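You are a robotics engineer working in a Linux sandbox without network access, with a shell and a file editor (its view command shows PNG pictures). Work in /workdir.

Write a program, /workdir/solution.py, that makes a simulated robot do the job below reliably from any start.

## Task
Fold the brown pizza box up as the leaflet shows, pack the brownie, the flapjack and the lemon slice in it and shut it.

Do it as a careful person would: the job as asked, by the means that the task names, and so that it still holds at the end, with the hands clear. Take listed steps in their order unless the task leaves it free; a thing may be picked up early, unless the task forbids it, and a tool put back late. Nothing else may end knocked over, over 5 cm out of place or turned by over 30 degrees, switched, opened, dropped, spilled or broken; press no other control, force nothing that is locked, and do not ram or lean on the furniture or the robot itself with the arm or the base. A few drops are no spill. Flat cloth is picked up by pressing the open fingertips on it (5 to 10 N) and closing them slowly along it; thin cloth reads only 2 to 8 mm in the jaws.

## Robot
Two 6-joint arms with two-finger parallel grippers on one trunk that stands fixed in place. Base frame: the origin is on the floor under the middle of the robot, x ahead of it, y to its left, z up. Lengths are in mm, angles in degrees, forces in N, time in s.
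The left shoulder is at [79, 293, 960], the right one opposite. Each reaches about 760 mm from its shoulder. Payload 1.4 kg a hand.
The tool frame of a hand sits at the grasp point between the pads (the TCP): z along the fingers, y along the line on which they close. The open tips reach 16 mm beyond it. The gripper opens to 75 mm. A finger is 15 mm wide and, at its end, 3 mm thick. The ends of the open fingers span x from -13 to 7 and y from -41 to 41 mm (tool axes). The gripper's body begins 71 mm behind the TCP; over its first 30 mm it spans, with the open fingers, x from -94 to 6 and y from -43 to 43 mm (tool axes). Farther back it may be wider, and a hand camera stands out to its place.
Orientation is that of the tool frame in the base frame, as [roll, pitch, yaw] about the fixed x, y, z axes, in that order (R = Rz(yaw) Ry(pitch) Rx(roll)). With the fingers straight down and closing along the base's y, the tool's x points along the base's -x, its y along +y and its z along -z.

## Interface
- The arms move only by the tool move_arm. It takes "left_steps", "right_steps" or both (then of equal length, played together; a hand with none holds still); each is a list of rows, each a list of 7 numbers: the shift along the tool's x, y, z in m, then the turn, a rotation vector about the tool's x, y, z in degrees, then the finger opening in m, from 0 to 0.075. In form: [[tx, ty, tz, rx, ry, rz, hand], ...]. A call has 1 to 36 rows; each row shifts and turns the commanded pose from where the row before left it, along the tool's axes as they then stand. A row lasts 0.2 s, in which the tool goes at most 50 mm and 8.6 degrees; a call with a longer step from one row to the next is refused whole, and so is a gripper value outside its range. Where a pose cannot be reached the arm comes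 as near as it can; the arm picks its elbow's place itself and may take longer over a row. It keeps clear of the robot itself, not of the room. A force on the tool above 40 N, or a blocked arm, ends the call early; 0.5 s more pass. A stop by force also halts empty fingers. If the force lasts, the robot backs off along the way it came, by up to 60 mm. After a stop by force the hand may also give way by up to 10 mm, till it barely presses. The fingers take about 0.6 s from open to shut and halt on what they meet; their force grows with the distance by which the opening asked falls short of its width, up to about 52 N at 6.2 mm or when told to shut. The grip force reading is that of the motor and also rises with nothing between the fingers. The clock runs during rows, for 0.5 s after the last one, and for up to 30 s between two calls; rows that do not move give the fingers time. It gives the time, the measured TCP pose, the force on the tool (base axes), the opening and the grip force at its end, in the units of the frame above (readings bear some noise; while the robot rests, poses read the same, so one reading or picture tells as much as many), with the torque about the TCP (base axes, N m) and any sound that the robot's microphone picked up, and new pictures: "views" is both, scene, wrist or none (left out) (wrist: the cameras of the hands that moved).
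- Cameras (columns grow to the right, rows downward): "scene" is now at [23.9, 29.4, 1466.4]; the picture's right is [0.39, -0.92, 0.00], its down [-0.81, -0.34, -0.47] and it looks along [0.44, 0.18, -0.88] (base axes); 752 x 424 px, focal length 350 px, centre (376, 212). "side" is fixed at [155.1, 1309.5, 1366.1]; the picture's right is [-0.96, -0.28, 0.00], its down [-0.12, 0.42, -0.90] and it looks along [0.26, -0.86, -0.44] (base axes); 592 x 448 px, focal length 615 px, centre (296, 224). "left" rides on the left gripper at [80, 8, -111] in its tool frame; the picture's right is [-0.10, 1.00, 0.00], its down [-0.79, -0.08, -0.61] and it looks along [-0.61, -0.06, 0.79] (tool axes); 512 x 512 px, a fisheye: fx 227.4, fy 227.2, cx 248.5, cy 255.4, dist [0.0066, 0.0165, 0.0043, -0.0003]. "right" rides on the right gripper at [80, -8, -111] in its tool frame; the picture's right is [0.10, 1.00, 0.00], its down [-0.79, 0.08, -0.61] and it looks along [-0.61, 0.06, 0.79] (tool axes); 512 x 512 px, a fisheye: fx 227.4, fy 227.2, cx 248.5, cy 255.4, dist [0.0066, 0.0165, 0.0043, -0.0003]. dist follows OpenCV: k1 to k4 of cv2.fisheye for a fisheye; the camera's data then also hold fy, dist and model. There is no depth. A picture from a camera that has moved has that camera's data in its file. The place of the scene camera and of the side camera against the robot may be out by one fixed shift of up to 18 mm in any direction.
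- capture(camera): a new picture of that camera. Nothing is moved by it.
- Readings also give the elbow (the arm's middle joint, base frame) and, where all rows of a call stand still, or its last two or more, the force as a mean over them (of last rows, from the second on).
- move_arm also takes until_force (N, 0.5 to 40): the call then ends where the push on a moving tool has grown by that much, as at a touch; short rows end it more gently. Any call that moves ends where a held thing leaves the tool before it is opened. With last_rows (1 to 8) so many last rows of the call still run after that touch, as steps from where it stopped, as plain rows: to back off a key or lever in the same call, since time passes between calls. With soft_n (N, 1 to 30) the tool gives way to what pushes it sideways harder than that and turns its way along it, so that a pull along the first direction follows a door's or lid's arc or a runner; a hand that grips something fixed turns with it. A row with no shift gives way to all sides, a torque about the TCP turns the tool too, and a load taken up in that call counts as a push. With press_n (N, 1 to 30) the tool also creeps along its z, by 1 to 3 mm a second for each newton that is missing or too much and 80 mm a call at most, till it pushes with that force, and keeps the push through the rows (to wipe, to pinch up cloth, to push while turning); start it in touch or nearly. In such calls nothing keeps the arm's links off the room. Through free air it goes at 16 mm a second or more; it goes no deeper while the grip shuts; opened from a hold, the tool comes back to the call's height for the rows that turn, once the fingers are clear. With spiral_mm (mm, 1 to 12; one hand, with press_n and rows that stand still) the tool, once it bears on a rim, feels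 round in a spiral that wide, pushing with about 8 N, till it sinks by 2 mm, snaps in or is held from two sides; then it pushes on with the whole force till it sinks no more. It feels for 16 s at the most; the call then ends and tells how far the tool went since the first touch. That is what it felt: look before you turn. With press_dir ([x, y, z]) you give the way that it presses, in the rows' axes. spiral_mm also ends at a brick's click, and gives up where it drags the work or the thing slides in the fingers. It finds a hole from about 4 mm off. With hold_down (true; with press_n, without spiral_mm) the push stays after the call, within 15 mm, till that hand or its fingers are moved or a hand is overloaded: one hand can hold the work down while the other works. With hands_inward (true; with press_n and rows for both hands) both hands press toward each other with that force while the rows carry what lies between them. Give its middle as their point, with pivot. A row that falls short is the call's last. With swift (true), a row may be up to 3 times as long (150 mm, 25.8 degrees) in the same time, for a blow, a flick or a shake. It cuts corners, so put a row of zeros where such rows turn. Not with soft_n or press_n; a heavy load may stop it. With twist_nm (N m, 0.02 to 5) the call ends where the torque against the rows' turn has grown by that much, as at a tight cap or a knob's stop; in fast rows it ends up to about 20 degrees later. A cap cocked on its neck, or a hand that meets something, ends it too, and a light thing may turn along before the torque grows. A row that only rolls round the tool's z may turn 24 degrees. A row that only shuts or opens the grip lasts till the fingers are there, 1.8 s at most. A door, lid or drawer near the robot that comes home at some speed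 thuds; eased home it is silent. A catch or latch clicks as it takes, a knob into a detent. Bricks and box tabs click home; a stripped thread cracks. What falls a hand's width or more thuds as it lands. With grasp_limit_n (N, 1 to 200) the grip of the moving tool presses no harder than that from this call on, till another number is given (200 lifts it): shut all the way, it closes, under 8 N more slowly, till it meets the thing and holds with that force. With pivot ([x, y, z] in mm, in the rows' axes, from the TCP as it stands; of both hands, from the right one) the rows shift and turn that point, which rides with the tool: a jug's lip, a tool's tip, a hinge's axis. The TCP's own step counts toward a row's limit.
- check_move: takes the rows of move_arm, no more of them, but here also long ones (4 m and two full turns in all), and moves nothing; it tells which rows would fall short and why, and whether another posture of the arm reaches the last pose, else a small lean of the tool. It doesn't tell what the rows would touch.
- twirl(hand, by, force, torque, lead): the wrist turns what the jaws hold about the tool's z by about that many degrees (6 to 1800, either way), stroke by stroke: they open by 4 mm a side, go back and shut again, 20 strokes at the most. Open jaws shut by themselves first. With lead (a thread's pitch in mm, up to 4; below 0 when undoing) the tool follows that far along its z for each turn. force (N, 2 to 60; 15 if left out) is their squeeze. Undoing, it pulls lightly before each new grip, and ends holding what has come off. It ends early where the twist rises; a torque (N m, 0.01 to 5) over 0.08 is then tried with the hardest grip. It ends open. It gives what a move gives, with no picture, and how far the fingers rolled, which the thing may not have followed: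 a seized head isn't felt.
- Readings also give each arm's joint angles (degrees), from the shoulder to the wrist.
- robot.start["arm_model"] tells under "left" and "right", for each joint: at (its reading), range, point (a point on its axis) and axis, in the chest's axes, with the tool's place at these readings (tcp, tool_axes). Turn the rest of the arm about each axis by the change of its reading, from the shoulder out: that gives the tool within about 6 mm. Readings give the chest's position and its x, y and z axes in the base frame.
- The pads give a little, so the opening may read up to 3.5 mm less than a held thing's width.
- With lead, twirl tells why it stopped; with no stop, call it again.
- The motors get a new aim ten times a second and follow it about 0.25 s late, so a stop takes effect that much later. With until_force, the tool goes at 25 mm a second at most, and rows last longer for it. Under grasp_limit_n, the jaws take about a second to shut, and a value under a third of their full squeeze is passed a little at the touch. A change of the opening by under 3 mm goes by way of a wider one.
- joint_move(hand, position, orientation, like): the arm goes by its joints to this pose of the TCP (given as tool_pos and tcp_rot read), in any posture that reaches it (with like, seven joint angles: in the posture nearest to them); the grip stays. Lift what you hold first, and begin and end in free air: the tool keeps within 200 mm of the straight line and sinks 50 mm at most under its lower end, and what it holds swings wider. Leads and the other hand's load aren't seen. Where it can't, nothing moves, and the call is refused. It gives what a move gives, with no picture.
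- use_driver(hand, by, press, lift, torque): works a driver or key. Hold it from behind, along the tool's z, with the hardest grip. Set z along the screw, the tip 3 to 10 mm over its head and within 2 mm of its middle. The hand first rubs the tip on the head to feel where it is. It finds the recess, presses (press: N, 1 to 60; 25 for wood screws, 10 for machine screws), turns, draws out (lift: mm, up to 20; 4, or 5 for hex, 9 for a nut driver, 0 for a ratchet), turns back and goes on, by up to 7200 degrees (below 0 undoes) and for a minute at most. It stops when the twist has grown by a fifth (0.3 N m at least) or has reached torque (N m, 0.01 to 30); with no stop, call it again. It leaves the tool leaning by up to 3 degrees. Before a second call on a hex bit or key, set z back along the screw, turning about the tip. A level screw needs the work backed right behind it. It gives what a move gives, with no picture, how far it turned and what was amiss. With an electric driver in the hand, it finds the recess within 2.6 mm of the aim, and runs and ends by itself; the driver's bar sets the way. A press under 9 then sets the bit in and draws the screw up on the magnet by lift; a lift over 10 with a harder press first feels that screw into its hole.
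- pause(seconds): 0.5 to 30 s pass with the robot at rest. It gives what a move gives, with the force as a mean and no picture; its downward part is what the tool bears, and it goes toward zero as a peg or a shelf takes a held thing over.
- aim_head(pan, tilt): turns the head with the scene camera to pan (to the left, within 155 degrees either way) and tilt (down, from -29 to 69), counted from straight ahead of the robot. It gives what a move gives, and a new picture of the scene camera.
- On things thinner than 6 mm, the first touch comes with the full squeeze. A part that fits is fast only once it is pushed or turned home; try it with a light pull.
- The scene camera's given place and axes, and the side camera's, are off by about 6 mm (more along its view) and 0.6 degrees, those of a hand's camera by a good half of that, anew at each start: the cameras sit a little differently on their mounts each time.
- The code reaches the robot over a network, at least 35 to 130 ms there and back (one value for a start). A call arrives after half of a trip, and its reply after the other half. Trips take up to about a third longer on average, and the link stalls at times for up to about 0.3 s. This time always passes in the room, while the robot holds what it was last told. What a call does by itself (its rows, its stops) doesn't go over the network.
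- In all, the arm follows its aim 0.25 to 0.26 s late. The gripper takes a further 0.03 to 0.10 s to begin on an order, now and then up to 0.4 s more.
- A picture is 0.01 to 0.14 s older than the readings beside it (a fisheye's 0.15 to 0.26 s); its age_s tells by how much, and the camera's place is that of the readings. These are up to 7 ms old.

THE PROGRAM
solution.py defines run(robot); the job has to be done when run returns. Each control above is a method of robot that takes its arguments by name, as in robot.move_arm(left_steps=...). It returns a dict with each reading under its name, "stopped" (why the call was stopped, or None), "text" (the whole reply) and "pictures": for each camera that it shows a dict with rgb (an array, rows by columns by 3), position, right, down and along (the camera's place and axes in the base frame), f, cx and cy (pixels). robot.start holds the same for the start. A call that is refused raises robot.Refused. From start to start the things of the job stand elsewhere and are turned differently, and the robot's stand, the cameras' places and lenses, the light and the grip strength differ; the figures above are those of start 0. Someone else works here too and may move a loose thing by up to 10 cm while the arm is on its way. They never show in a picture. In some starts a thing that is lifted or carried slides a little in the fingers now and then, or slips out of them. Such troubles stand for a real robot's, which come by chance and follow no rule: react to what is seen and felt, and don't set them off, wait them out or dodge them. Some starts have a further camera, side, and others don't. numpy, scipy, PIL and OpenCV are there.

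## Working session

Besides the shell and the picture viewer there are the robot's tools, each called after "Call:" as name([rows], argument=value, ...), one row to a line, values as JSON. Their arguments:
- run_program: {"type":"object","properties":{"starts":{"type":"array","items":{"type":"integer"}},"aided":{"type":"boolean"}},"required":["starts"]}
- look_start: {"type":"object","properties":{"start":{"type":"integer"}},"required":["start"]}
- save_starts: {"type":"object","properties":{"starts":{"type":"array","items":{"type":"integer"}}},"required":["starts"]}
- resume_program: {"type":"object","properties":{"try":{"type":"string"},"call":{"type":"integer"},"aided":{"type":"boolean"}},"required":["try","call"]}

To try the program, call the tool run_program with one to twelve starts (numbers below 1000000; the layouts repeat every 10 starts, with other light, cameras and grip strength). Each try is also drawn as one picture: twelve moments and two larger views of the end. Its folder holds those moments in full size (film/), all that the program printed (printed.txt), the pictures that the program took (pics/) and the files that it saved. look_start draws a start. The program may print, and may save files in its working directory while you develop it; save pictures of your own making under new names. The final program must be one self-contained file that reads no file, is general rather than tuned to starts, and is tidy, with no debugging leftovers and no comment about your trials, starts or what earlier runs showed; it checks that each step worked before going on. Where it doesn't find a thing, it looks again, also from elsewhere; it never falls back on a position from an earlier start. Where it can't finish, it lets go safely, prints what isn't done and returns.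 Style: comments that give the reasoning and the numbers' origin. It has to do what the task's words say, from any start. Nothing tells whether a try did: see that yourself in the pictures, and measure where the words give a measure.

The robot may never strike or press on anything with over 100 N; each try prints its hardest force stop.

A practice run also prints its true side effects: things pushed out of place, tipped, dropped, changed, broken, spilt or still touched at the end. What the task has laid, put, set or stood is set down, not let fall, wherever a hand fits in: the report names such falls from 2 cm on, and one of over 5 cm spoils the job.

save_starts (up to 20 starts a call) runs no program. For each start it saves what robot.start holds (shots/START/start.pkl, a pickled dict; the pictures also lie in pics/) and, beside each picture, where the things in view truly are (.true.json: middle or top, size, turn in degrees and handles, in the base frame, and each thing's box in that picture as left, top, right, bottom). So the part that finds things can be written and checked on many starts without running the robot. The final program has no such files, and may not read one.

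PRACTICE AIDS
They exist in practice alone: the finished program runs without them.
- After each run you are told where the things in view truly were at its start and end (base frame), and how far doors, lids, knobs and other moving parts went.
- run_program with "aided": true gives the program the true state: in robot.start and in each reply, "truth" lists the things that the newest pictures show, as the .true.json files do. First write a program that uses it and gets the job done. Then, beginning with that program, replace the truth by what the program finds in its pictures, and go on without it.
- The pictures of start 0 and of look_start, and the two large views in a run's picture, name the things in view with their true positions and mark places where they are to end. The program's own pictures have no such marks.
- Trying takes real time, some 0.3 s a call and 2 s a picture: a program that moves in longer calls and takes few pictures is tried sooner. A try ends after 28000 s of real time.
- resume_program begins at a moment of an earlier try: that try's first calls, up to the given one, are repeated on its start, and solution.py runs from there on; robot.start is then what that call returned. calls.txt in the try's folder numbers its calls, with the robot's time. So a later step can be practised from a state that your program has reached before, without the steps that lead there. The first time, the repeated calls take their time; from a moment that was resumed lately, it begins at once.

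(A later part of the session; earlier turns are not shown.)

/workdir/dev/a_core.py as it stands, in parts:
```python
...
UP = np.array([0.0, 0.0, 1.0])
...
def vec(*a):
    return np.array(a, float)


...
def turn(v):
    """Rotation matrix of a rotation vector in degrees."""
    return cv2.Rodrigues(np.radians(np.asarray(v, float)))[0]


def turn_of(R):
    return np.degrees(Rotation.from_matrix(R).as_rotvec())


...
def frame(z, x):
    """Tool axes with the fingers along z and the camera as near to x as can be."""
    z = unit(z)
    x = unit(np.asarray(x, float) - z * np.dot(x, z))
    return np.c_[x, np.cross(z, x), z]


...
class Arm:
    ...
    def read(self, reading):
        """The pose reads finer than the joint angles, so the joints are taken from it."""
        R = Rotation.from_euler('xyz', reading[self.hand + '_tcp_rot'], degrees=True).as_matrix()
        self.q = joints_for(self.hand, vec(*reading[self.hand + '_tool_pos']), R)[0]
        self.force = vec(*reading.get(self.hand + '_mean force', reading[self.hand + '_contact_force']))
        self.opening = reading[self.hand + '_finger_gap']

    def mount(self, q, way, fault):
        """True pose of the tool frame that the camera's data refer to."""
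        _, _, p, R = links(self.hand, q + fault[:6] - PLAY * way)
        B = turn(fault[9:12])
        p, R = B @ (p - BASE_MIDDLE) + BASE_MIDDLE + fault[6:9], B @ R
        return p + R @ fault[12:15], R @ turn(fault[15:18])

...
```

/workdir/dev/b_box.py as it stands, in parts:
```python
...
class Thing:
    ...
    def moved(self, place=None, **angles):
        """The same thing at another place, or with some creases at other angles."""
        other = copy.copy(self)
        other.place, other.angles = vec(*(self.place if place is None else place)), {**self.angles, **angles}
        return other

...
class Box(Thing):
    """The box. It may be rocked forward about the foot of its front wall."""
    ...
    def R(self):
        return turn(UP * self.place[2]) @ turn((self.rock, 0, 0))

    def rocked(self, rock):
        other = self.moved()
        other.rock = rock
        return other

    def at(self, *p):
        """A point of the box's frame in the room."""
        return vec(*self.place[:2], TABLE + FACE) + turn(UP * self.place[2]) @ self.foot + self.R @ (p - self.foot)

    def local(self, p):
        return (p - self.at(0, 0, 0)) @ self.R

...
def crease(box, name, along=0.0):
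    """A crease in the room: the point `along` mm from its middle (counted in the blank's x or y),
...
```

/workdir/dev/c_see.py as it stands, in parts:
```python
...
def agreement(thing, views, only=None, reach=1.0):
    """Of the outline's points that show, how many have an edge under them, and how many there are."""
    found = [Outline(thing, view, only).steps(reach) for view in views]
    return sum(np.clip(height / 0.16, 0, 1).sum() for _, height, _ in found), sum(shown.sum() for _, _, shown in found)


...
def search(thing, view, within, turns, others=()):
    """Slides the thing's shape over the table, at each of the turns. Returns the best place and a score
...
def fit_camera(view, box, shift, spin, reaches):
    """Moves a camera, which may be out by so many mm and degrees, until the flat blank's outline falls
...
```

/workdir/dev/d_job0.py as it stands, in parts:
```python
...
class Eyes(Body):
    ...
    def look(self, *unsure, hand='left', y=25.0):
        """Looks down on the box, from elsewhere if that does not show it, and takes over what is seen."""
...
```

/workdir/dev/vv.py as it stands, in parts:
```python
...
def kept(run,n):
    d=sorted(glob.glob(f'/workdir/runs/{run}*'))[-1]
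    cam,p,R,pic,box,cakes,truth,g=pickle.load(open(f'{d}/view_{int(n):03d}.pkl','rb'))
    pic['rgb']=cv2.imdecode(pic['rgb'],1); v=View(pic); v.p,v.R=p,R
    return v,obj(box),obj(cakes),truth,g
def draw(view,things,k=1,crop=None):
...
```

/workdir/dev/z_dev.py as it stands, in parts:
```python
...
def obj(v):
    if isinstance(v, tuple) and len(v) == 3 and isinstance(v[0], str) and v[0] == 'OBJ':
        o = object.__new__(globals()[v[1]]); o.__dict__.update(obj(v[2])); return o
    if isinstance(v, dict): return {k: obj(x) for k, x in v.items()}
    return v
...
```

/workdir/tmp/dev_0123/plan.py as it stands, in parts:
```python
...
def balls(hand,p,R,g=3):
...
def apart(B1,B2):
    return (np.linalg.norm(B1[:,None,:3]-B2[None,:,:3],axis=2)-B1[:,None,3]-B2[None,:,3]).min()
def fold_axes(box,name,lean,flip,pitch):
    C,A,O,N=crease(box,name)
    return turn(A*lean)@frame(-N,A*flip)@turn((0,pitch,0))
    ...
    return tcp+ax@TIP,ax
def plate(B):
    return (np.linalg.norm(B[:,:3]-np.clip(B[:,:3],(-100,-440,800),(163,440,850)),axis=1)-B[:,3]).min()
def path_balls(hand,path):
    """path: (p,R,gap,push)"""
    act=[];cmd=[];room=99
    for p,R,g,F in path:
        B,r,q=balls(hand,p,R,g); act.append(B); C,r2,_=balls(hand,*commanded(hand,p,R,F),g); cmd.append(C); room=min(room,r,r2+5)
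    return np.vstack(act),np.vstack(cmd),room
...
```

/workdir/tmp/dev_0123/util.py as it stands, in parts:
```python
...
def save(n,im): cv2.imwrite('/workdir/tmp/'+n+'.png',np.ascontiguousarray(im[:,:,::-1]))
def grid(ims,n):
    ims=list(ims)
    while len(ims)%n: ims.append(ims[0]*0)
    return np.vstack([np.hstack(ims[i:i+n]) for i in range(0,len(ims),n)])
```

```bash
cd /workdir/dev; cat > w1.py <<'E'
exec(open('vv.py').read().split("if __name__")[0])
def load(run,m):
    n,d,t=pickle.load(open(sorted(glob.glob(f'/workdir/runs/{run}*'))[-1]+f'/mark_{m}.pkl','rb')); return obj(d)
def resid(d):
    for hand,q,way,(lp,lR),k,(pb,Rb),w in d['sightings']:
        arm=d['arms'][hand]; p,R=arm.mount(q,way,arm.fault); b=Box(*d['places'][k])
        e=np.r_[p+R@lp-b.at(*pb),turn_of(R@lR@(b.R@Rb).T)]
        print(hand,k,q.round(),e,(w@e).round())
if __name__=='__main__' and sys.argv[0]=='w1.py':
  for a in sys.argv[1:]:
    r,m=a.split(':'); d=load(r,m); print(a,d['places']); resid(d); print({h:x.fault for h,x in d['arms'].items()})
E
python3 w1.py 075_start49:K1 075_start46:K1 072_start36:K1; ../lg 075_start46 | head -7;  ../lg 072_start36 | head -7
```

```text
075_start49:K1 [array([542.23,  87.42,   7.19])]
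left 0 [17. 38. 70. 67. 90. -0.] [-1.31 -0.14 -0.84 -0.01 -0.37 -0.09] [-2. -0. -1. -0. -2. -1.]
left 0 [ 20.  30. 100.  22.  70. -44.] [ 11.24  20.09 -11.96  -1.81  -0.35  -3.08] [ 5. -1. -9.  1.  2.  0.]
left 0 [ 15.  34.  85.  52. 111.  51.] [ 0.76  0.06  4.47 -0.12  0.39  0.08] [1. 0. 8. 0. 0. 0.]
right 0 [43. 44. 59. 59. 89.  1.] [ 0.14 -0.03  0.04 -0.06  0.14 -0.1 ] [ 0. -0.  0. -1.  1. -1.]
right 0 [ 42.  55.  57.  34.  72. -41.] [-0.83  0.39 -0.72  0.04 -0.2  -0.05] [-1.  0. -1.  0. -1. -0.]
right 0 [ 41.  48.  64.  54. 110.  48.] [ 0.11  0.47  1.59 -0.02  0.06  0.05] [ 0.  1.  2.  0. -1.  1.]
{'left': array([ -0.81,   0.67,  13.4 , -21.55,   2.76,  -1.1 ,  -5.52,   3.24,  19.84,  -0.52,   9.33,   0.9 , -10.07, -38.15, -54.26,   0.4 ,   1.12,   4.18]), 'right': array([-3.51, -0.09,  0.47,  1.08, -0.68, -2.27,  4.32, -1.95, -0.13, -0.79, -0.58, -0.11, -0.13,  1.4 ,  0.34, -0.58,  0.06, -1.73])}
075_start46:K1 [array([491.28,  49.33,  18.12])]
left 0 [29. 37. 71. 66. 89. -0.] [ 0.76  0.89  0.21 -0.    0.21  0.49] [ 1.  2. -0.  1.  1.  5.]
left 0 [ 30.  31.  98.  23.  70. -44.] [-0.31 -0.71  0.63 -0.01 -0.1  -0.07] [-0. -1.  1. -1. -1. -1.]
left 0 [ 26.  32.  89.  51. 110.  51.] [-0.16 -0.39 -0.43  0.05 -0.03 -0.14] [-0. -1. -1.  0.  0. -1.]
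right 0 [39. 42. 62. 66. 90. -1.] [-0.55 -0.32 -0.28  0.05 -0.41 -0.17] [-1. -1. -0.  0. -3. -2.]
right 0 [ 39.  43.  78.  31.  71. -43.] [ 46.94  -8.16 -56.32   5.14  -1.61   6.55] [ 21.   4. -38.  -1.   1.   1.]
right 0 [ 37.  42.  73.  57. 110.  51.] [0.52 0.36 1.37 0.01 0.27 0.02] [1. 0. 2. 0. 1. 1.]
{'left': array([-1.11,  0.07,  0.21,  2.27, -0.6 ,  0.27,  4.65,  1.51, -2.57,  0.36, -0.63, -0.42,  3.4 , -1.46, -0.47,  0.47, -0.04,  0.11]), 'right': array([ -1.05,   1.28,   6.86,  -7.72,   2.79,  -1.19,  -5.09,  -1.6 ,   2.42,   0.43,   1.91,  -0.95,  -6.81,  15.28, -32.96,   0.31,   0.52,  -2.7 ])}
072_start36:K1 [array([493.52,  50.94,  19.64])]
left 0 [28. 43. 61. 71. 91. -0.] [ 0.9   0.84  0.31 -0.02  0.19  0.33] [ 1.  1. -0.  0.  1.  3.]
left 0 [ 29.  35.  92.  25.  71. -44.] [-0.4  -0.65  0.76  0.01 -0.1  -0.08] [-0. -1.  2. -1. -0. -1.]
left 0 [ 25.  36.  82.  54. 111.  51.] [-0.25 -0.37 -0.73  0.05 -0.03 -0.1 ] [-0. -1. -1.  0.  0. -1.]
right 0 [37. 46. 55. 68. 89.  1.] [-0.35 -0.31  0.02 -0.02 -0.24 -0.14] [-1. -1.  0. -0. -2. -1.]
right 0 [ 37.  46.  73.  33.  71. -44.] [ 33.01   4.5  -56.82   4.98  -2.24   5.21] [ 12.  13. -38.  -0.   1.   1.]
right 0 [ 35.  46.  67.  59. 110.  51.] [ 0.57  0.56  0.93  0.01  0.23 -0.04] [1. 0. 1. 0. 1. 0.]
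{'left': array([-1.29,  0.34, -0.11,  2.2 , -0.62,  0.76,  4.29, -0.32, -2.97,  0.44, -0.53,  0.  ,  2.5 , -0.47,  0.47, -0.24,  0.19, -0.39]), 'right': array([ -1.01,   1.17,   5.2 ,  -5.82,   2.51,  -1.92,  -3.94,   0.  ,   3.91,  -0.12,   1.95,  -1.11,  -7.49,  11.56, -25.28,  -1.12,   0.13,  -3.14])}
left tip [-5. 0. -2.1] fit True
left tip [-4.7 0.6 -2.2] fit True
left tip [-4.3 -0.3 -2.3] fit True
right tip [-3.2 -2.4 -1.6] fit True
right tip [-2.8 -2.8 -1.3] fit True
right tip [-2.2 -2.2 -1.8] fit True
resid [7.8 1.7 14.5 0.5 1.5 2.2]
left tip [-2.4 1.2 -4.3] fit True
left tip [-2.2 0.6 -4.8] fit True
left tip [-3.3 1.3 -4.] fit True
right tip [-1. 1.9 -0.4] fit True
right tip [-1.5 2.3 -0.1] fit True
right tip [-1.4 1.2 0.2] fit True
resid [4.5 5.1 14.3 0.4 1. 1.6]
```

```bash
cd /workdir/dev; ls ../runs/075_start46/view_0[0-2]*.pkl ../runs/075_start49/view_0[01]*.pkl | sed 's/.*start//' | tr '\n' ' '; cat > w2.py <<'E'
exec(open('vv.py').read().split("if __name__")[0])
ims=[]
for a in sys.argv[1:]:
    r,n=a.split(':'); v,b,c,t,g=kept(r,n); ims.append(draw(v,[b]))
    blank,sc=search(b,v,vec(75,75),np.arange(-12,13,3)); p0=v.p.copy(); ims.append(draw(v,[blank]))
    info=fit_camera(v,blank,20,6,(22,14,8,5,3)); print(a,sc,blank.place-b.place,v.p-p0,info is not None,agreement(blank,[v])); ims.append(draw(v,[blank]))
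save('a',grid(ims,3))
E
python3 w2.py 075_start46:15 075_start49:8
```

```text
46/view_004.pkl 46/view_006.pkl 46/view_008.pkl 46/view_010.pkl 46/view_013.pkl 46/view_015.pkl 46/view_017.pkl 46/view_019.pkl 46/view_022.pkl 46/view_024.pkl 46/view_026.pkl 46/view_028.pkl 49/view_004.pkl 49/view_006.pkl 49/view_008.pkl 49/view_010.pkl 49/view_013.pkl 49/view_015.pkl 49/view_017.pkl 49/view_019.pkl 075_start46:15 0.2872303 [18. 75. -6.] [-73.95  64.86  54.03] True (142.0, 269)
075_start49:8 0.26327318 [ 57. -57.   3.] [-40.68 -39.07  26.04] True (106.16449, 216)
```

View /workdir/tmp/a.png

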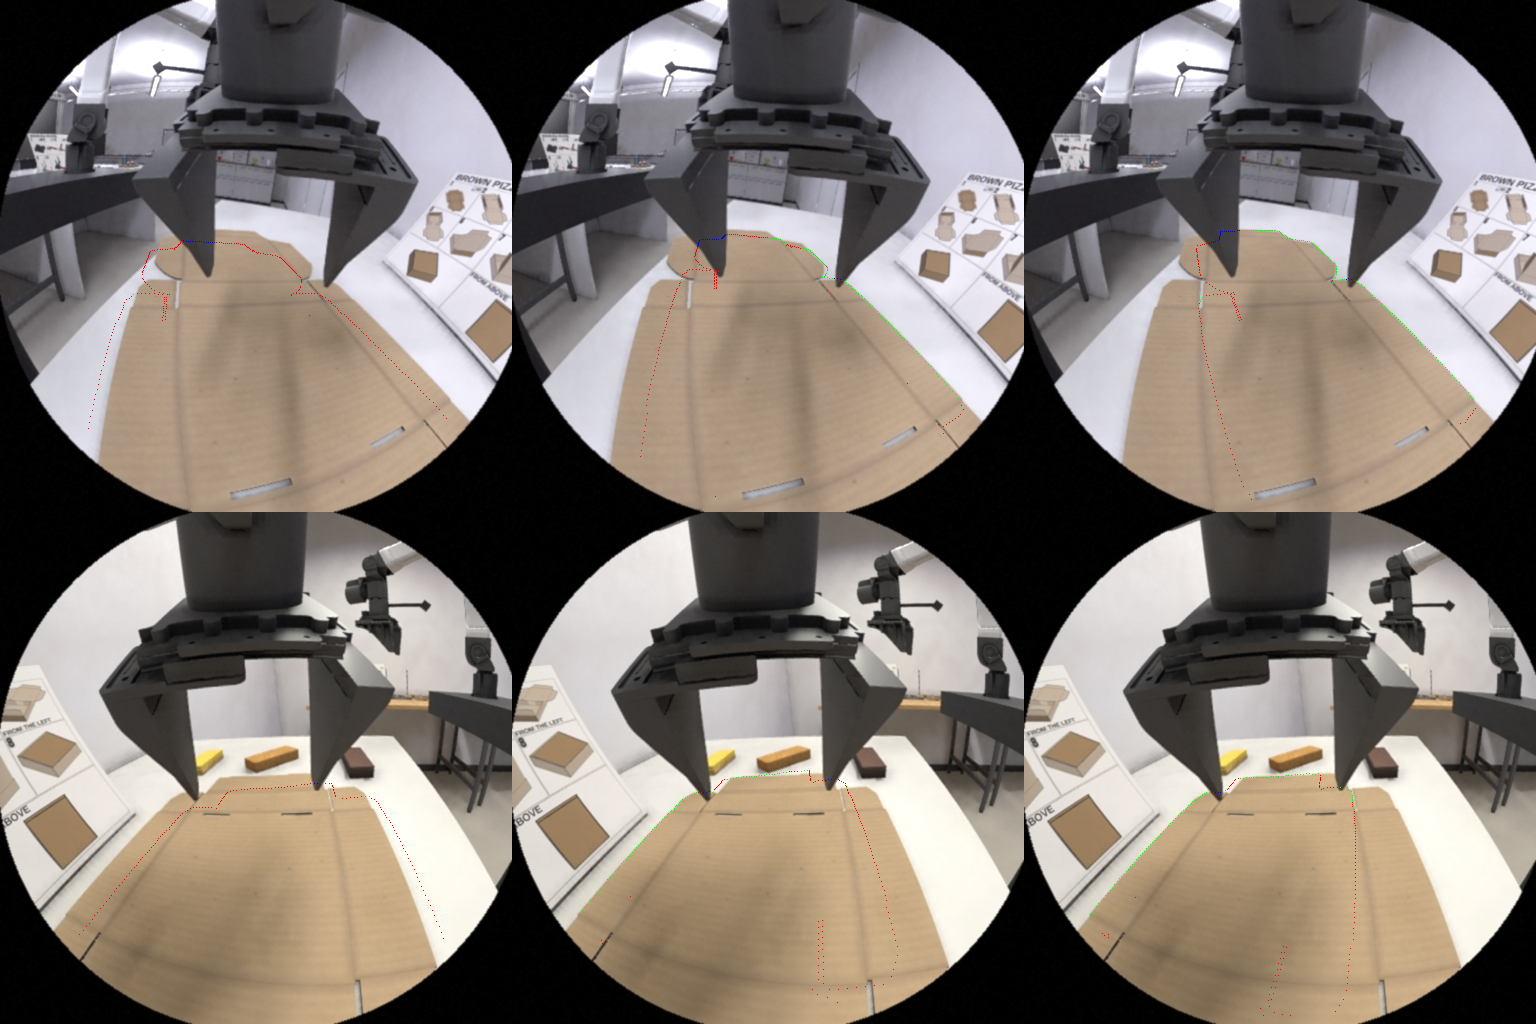

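```bash
cd /workdir/dev; cat > w3.py <<'E'
exec(open('vv.py').read().split("if __name__")[0])
import re
from multiprocessing import Pool
def one(a):
    r,n=a; v,b,c,t,g=kept(r,n)
    if 'dist' not in v.lens: return None
    out=[]; p0,R0=v.p.copy(),v.R.copy()
    for blank in (b,search(b,v,vec(75,75),np.arange(-12,13,3))[0]):
        v.p,v.R=p0.copy(),R0.copy()
        info=fit_camera(v,blank,20,6,(22,14,8,5,3)); h,k=agreement(blank,[v]); out.append((round(h/max(k,1),2),int(k),info is not None,blank.local(v.p)))
    return r[-2:],n,[o[:3] for o in out],np.linalg.norm(out[0][3]-out[1][3]).round(1)
jobs=[]
for d in sorted(glob.glob('/workdir/runs/07[25]_*')):
    t=open(d+'/log.txt').read(); k={int(m[1]):int(m[2]) for m in re.finditer(r'MARK K(\d+) call (\d+)',t)}
    for f in sorted(glob.glob(d+'/view_*.pkl')):
        n=int(f[-7:-4])
        if n<=k[1] or (3 in k and k[3]-34<n<=k[3]): jobs.append((d.split('/')[-1],n))
R=[r for r in Pool(4).map(one,jobs) if r]
best=np.array([max(o[0] for o in r[2]) for r in R]); print(len(R),np.percentile(best,[0,1,3,5,10,50]))
for r in R:
    if min(o[0] for o in r[2])<0.72 or r[3]>2: print(*r)
E
time python3 w3.py
```

```text
426 [0.56 0.69 0.76 0.77 0.81 0.93]
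31 65 [(0.86, 188, True), (0.85, 188, True)] 2.6
36 15 [(0.86, 237, True), (0.51, 269, True)] 85.9
38 15 [(0.07, 275, False), (0.93, 256, True)] 17.8
38 89 [(0.68, 175, True), (0.68, 175, True)] 0.0
40 79 [(0.67, 154, True), (0.66, 154, True)] 0.2
40 86 [(0.56, 235, True), (0.56, 235, True)] 0.3
40 94 [(0.67, 267, True), (0.67, 267, True)] 0.0
41 65 [(0.67, 198, True), (0.7, 191, True)] 0.6
45 99 [(0.69, 141, True), (0.68, 141, True)] 0.1
46 15 [(0.94, 239, True), (0.53, 269, True)] 94.2
48 86 [(0.76, 151, True), (0.75, 151, True)] 3.7
49 8 [(0.98, 157, True), (0.49, 216, True)] 92.5
real	0m49.430s
user	1m34.240s
sys	0m3.249s
```

```bash
cd /workdir; python3 - <<'E'
import glob,re
for d in sorted(glob.glob('runs/07[125]_*')):
    out=[]; on=False
    for l in open(d+'/log.txt'):
        if 'MARK K5' in l: on=True
        if 'MARK K6' in l: break
        if not on: continue
        m=re.match(r'\s+\d+ (lifted|under|second|up) (\w) at \[(.*?)\] miss \[(.*?)\]',l)
        if m:
            a=[float(x) for x in m[3].split()]; b=[float(x) for x in m[4].split()]
            out.append('%s%d,%d'%(m[1][0].upper() if m[1]!='up' else 'up',round(b[1]),round(b[2])))
        m=re.match(r'\s+bears (\S+)',l)
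        if m: out[-1]+='(%d)'%float(m[1])
        m=re.match(r'\s+\d+ (30|60|90) grip.*\] \[(.*?)\] F',l)
        if m: out.append('%s:%d,%d'%(m[1],*[float(x) for x in m[2].split()[1:]]))
        if l.startswith('!!'): out.append('!!')
        m=re.match(r'V \d+ look.*(front \S+ top \S+ inner \S+)',l)
        if m and 'front 90' not in l: out.append('|'+m[1]+'|')
    print(d[-2:],' '.join(out)[:230])
E
```

```text
20 L9,-1(54) U2,1 S8,-4(18) up4,1 |front 98/90 top 80/70 inner 99/108| |front 94/90 top 80/70 inner 100/108| |front 94/90 top 80/70 inner 99/108| |front 94/90 top 80/81 inner 99/98|
21 
22 
23 L0,-5(61) U2,0 S0,-2(25) up11,3 !! |front 11/10 top 10/27 inner 19/0| U12,1 S16,-6(9) up4,1
24 L9,0(51) U2,1 S8,-2(18) up2,2
25 L8,0(52) U2,2 S10,-3(14) up6,4
26 
27 
28 L3,-7(57) U1,0 S4,-1(22) up6,2 !!
29 
30 L9,0(53) U2,2 S12,-1(14) up5,3
31 L11,0(52) U4,2 S9,-4(16) up5,2
32 L-2,-6(62) U0,0 S2,-3(22) up5,5
33 L1,-6(59) U4,1 S-10,-1(34) up2,1
34 L0,-3(59) U0,2 S0,-3(24) up4,3
35 
36 L6,-3(56) U4,1 S6,-2(20) up6,3
37 L-1,-3(61) U0,2 S3,-2(20) up6,5
38 L6,-2(54) U1,1 S3,-5(20) up3,2
39 L1,-5(60) U2,1 S-3,-3(27) up6,2
40 L0,-4(63) U2,2 S1,-1(26) up6,4 !! |front 8/34 top 35/31 inner 59/1| |front 20/12 top 35/21 inner 50/-2| !! |front -21/12 top 35/21 inner 50/-2| |front 14/10 top 34/12 inner 49/-1| !! !! |front 13/11 top -5/12 inner 16/-1| !! |fron
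41 L61,-4(1) U2,1 S22,0(3) L63,-4(0) U2,1 S20,1(5) L2,-3(58) U3,1 S-5,-3(29) up5,4
42 L10,0(50) U4,1 S12,-3(13) up6,3
43 L5,-3(56) U2,1 S7,-2(18) up4,2
44 L29,8(34) U11,2 S12,-4(13) up15,6 !! |front 2/0 top 20/41 inner 25/2| up15,1 !! |front 3/0 top 15/42 inner 29/2| up16,0 !! |front 1/0 top 28/42 inner 16/2| up14,2 !! |front 2/0 top 21/42 inner 25/2| up15,2 !! |front 2/0 top 16/42 
45 L8,-2(53) U2,2 S11,2(18) up6,2
46 L7,1(54) U3,1 S10,-4(13) up6,4
47 L7,-2(53) U1,1 S6,-2(19) up4,2
48 L-2,-5(61) U0,1 S-5,0(28) up4,3
49 
55 L0,-3(62) U0,2 S0,-1(27) up5,4
56 
```

```bash
cd /workdir/dev; cat > o17.py <<'E'
src=open('plan.py').read(); exec(src[:src.index('def fold_axes')]); exec(src[src.index('def plate'):src.index('def path_balls')])
def way(box,rock,back,lid,flap,pitch,out=0,x=-30):
    b=box.rocked(rock).moved(back=back,lid=lid); C,A,O,_=crease(b,'flap',x); d=turn(A*flap)@O
    return C+(16+out)*d, frame(-d,-A)@turn((0,pitch,0))
res=[]
for place in [(420,95,8),(420,60,8),(430,60,20),(440,30,30),(430,40,15),(440,30,45),(435,95,-12),(420,40,0)]:
  box=Box(*place)
  for rock,f0 in ((18,10),):
    path=[(rock,-2,-2,f0,45),(rock,-2,-2,f0,0),(rock,10,6,-8,0),(rock/2,30,8,-10,0),(0,50,8,-10,0),(0,70,8,-10,0),(0,90,10,-10,0),(0,90,22,-10,0),(0,36,3,0,0),(0,36,3,0,45)]
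    print(place)
    for pitch in (-15,-30,-45,-60):
        o=[]
        for r,bk,l,f,out in path:
            p,R=way(box,r,bk,l,f,pitch,out); B,room,q=balls('left',p,R,40)
            bb=box.rocked(r); Br=balls('right',bb.at(-10,-93.2,18.5),bb.R@frame(-UP,(-1,0,0))@turn((0,-18,0)),8)[0]
            o.append('%d'%room+('p%d'%plate(B[:27]) if plate(B[:27])<40 else '')+('a%d'%apart(B,Br) if apart(B,Br)<45 else ''))
        print('   ',pitch,' '.join(o))
E
python3 o17.py
```

```text
(420, 95, 8)
    -15 -12 0 -1 12 25 28 16 4a34 20 6
    -30 5 21 21 29 41 45 33 22a39 31 27
    -45 15 14p20 16 27 32 40 50 40a40 27 25
    -60 11p19 14p11 19 17 15 26 44 36a40 15p34 23
(420, 60, 8)
    -15 -4 9 7 21 32 30 14 0a34 28 14
    -30 15 20p38 20 30 43 47 30 17a38 31 31
    -45 14p34 15p20 18 30 28 41 47 35a35 27 26
    -60 13p19 13p11 11 12 12 27 42 33a33 8p34 18
(430, 60, 20)
    -15 10 25 22 33 42 34 11 -9a29 35 24
    -30 22 19p28 20 31 31 47 23 6a32 26 31
    -45 14p28 14p12 13 15 17 40 36 19a11 9 20
    -60 6p14 -6p-4 -3 2 6 29 33 28a-6 -6p25 3
(440, 30, 30)
    -15 23p24 22p19 23 27 31 36 5 -25a23 20 30
    -30 22p20 9p8 10 15 22 44 12 -16a18 7 18
    -45 11p15 -8p1 0 7 14 46 19 -3a-18 -1 8
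    -60 1p9 -77p-4 -36 -4 9 31 23a24 3a-47 -32p25 -22
(430, 40, 15)
    -15 10 25 23 33 42 34 11 -10a30 35 25
    -30 20 18p28 20 33 34 48 25 7a35 30 31
    -45 14p30 16p12 16 18 20 41 39 23a15 12 23
    -60 7p14 -2p-4 0 3 7 29 35 29a2 -3p26 5
(440, 30, 45)
    -15 13p19 3p1 10 11 23 33 -1 -29a0 5 6
    -30 9p17 0p0 -25 5 22 26 -1 -30a0 -8 -30
    -45 -27p14 3p0 -18 -38 -5 11 -4a8 -33a-43 -59p36 -25
    -60 5p9 -1p-4 -11 -42 -48 -11 -13a-19 -40a-55 -36p25 -23
(435, 95, -12)
    -15 -65 -43 -43 -32 -2 14 16 13a23 -27 -32
    -30 -35 -29 -17 6 25 37 38 35a29 12 -5
    -45 0 15 16 24 33 58 59 58a34 24 24
    -60 11 12 15 23 33 40 41 44a39 23 21
(420, 40, 0)
    -15 -13 1 0 15 27 28 14 1a34 21 8
    -30 10 20 20 29 42 47 33 21a40 31 31
    -45 14 15 18 29 36 45 52 42a40 29 26
    -60 15 19 21 20 19 30 48 38a41 18 27
```

```bash
cd /workdir; ls; ls dev; wc -l dev/*.py | tail -50; cat mkall mkfinal
```

```text
__pycache__
dev
dev_bak_072
lg
mk
mkall
mkfinal
pics
runs
shots
solution.py
start0
sum
tmp
a_core.py
b_box.py
base0.py
c_see.py
d_job0.py
dry
e.py
e2.py
e3.py
f_fold.py
g0.py
g_lid.py
geo.py
h_cake.py
i_run.py
kin.py
kin0.py
o1.py
o10.py
o11.py
o12.py
o13.py
o14.py
o15.py
o16.py
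o17.py
o2.py
o3.py
o4.py
o5.py
o6.py
o7.py
o8.py
o9.py
plan.py
q_.py
t1.py
t2.py
t3.py
t4.py
t5.py
t6.py
tr.py
util.py
v0.py
v1.py
v2.py
v3.py
v4.py
v5.py
v6.py
vv.py
vw
w1.py
w2.py
w3.py
z_dev.py
     7 dev/e2.py
    18 dev/e3.py
   371 dev/f_fold.py
     4 dev/g0.py
   226 dev/g_lid.py
    27 dev/geo.py
   277 dev/h_cake.py
    28 dev/i_run.py
    54 dev/kin.py
    15 dev/kin0.py
    22 dev/o1.py
    37 dev/o10.py
    29 dev/o11.py
    32 dev/o12.py
    30 dev/o13.py
    15 dev/o14.py
    22 dev/o15.py
    28 dev/o16.py
    17 dev/o17.py
    66 dev/o2.py
    32 dev/o3.py
    14 dev/o4.py
    19 dev/o5.py
    16 dev/o6.py
    17 dev/o7.py
    37 dev/o8.py
    23 dev/o9.py
    67 dev/plan.py
    10 dev/q_.py
    14 dev/t1.py
    25 dev/t2.py
    28 dev/t3.py
    12 dev/t4.py
     6 dev/t5.py
     3 dev/t6.py
     8 dev/tr.py
    34 dev/util.py
    12 dev/v0.py
    11 dev/v1.py
    19 dev/v2.py
    11 dev/v3.py
    12 dev/v4.py
     9 dev/v5.py
    27 dev/v6.py
    24 dev/vv.py
    11 dev/w1.py
     7 dev/w2.py
    21 dev/w3.py
    84 dev/z_dev.py
  2969 total
#!/bin/bash
cd /workdir/dev; ../mk "$@" f_fold.py g_lid.py h_cake.py i_run.py e.py
#!/bin/bash
cd /workdir/dev; cat a_core.py b_box.py c_see.py d_job0.py f_fold.py g_lid.py h_cake.py i_run.py | grep -v '#D$' > ../solution.py
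cd ..; python3 -m py_compile solution.py && (python3 -m pyflakes solution.py 2>/dev/null; wc -l solution.py; grep -nE 'LOG|show\(|where\(self|fingers\(self|mark\(|keep\(|versus|gauge' solution.py)
```

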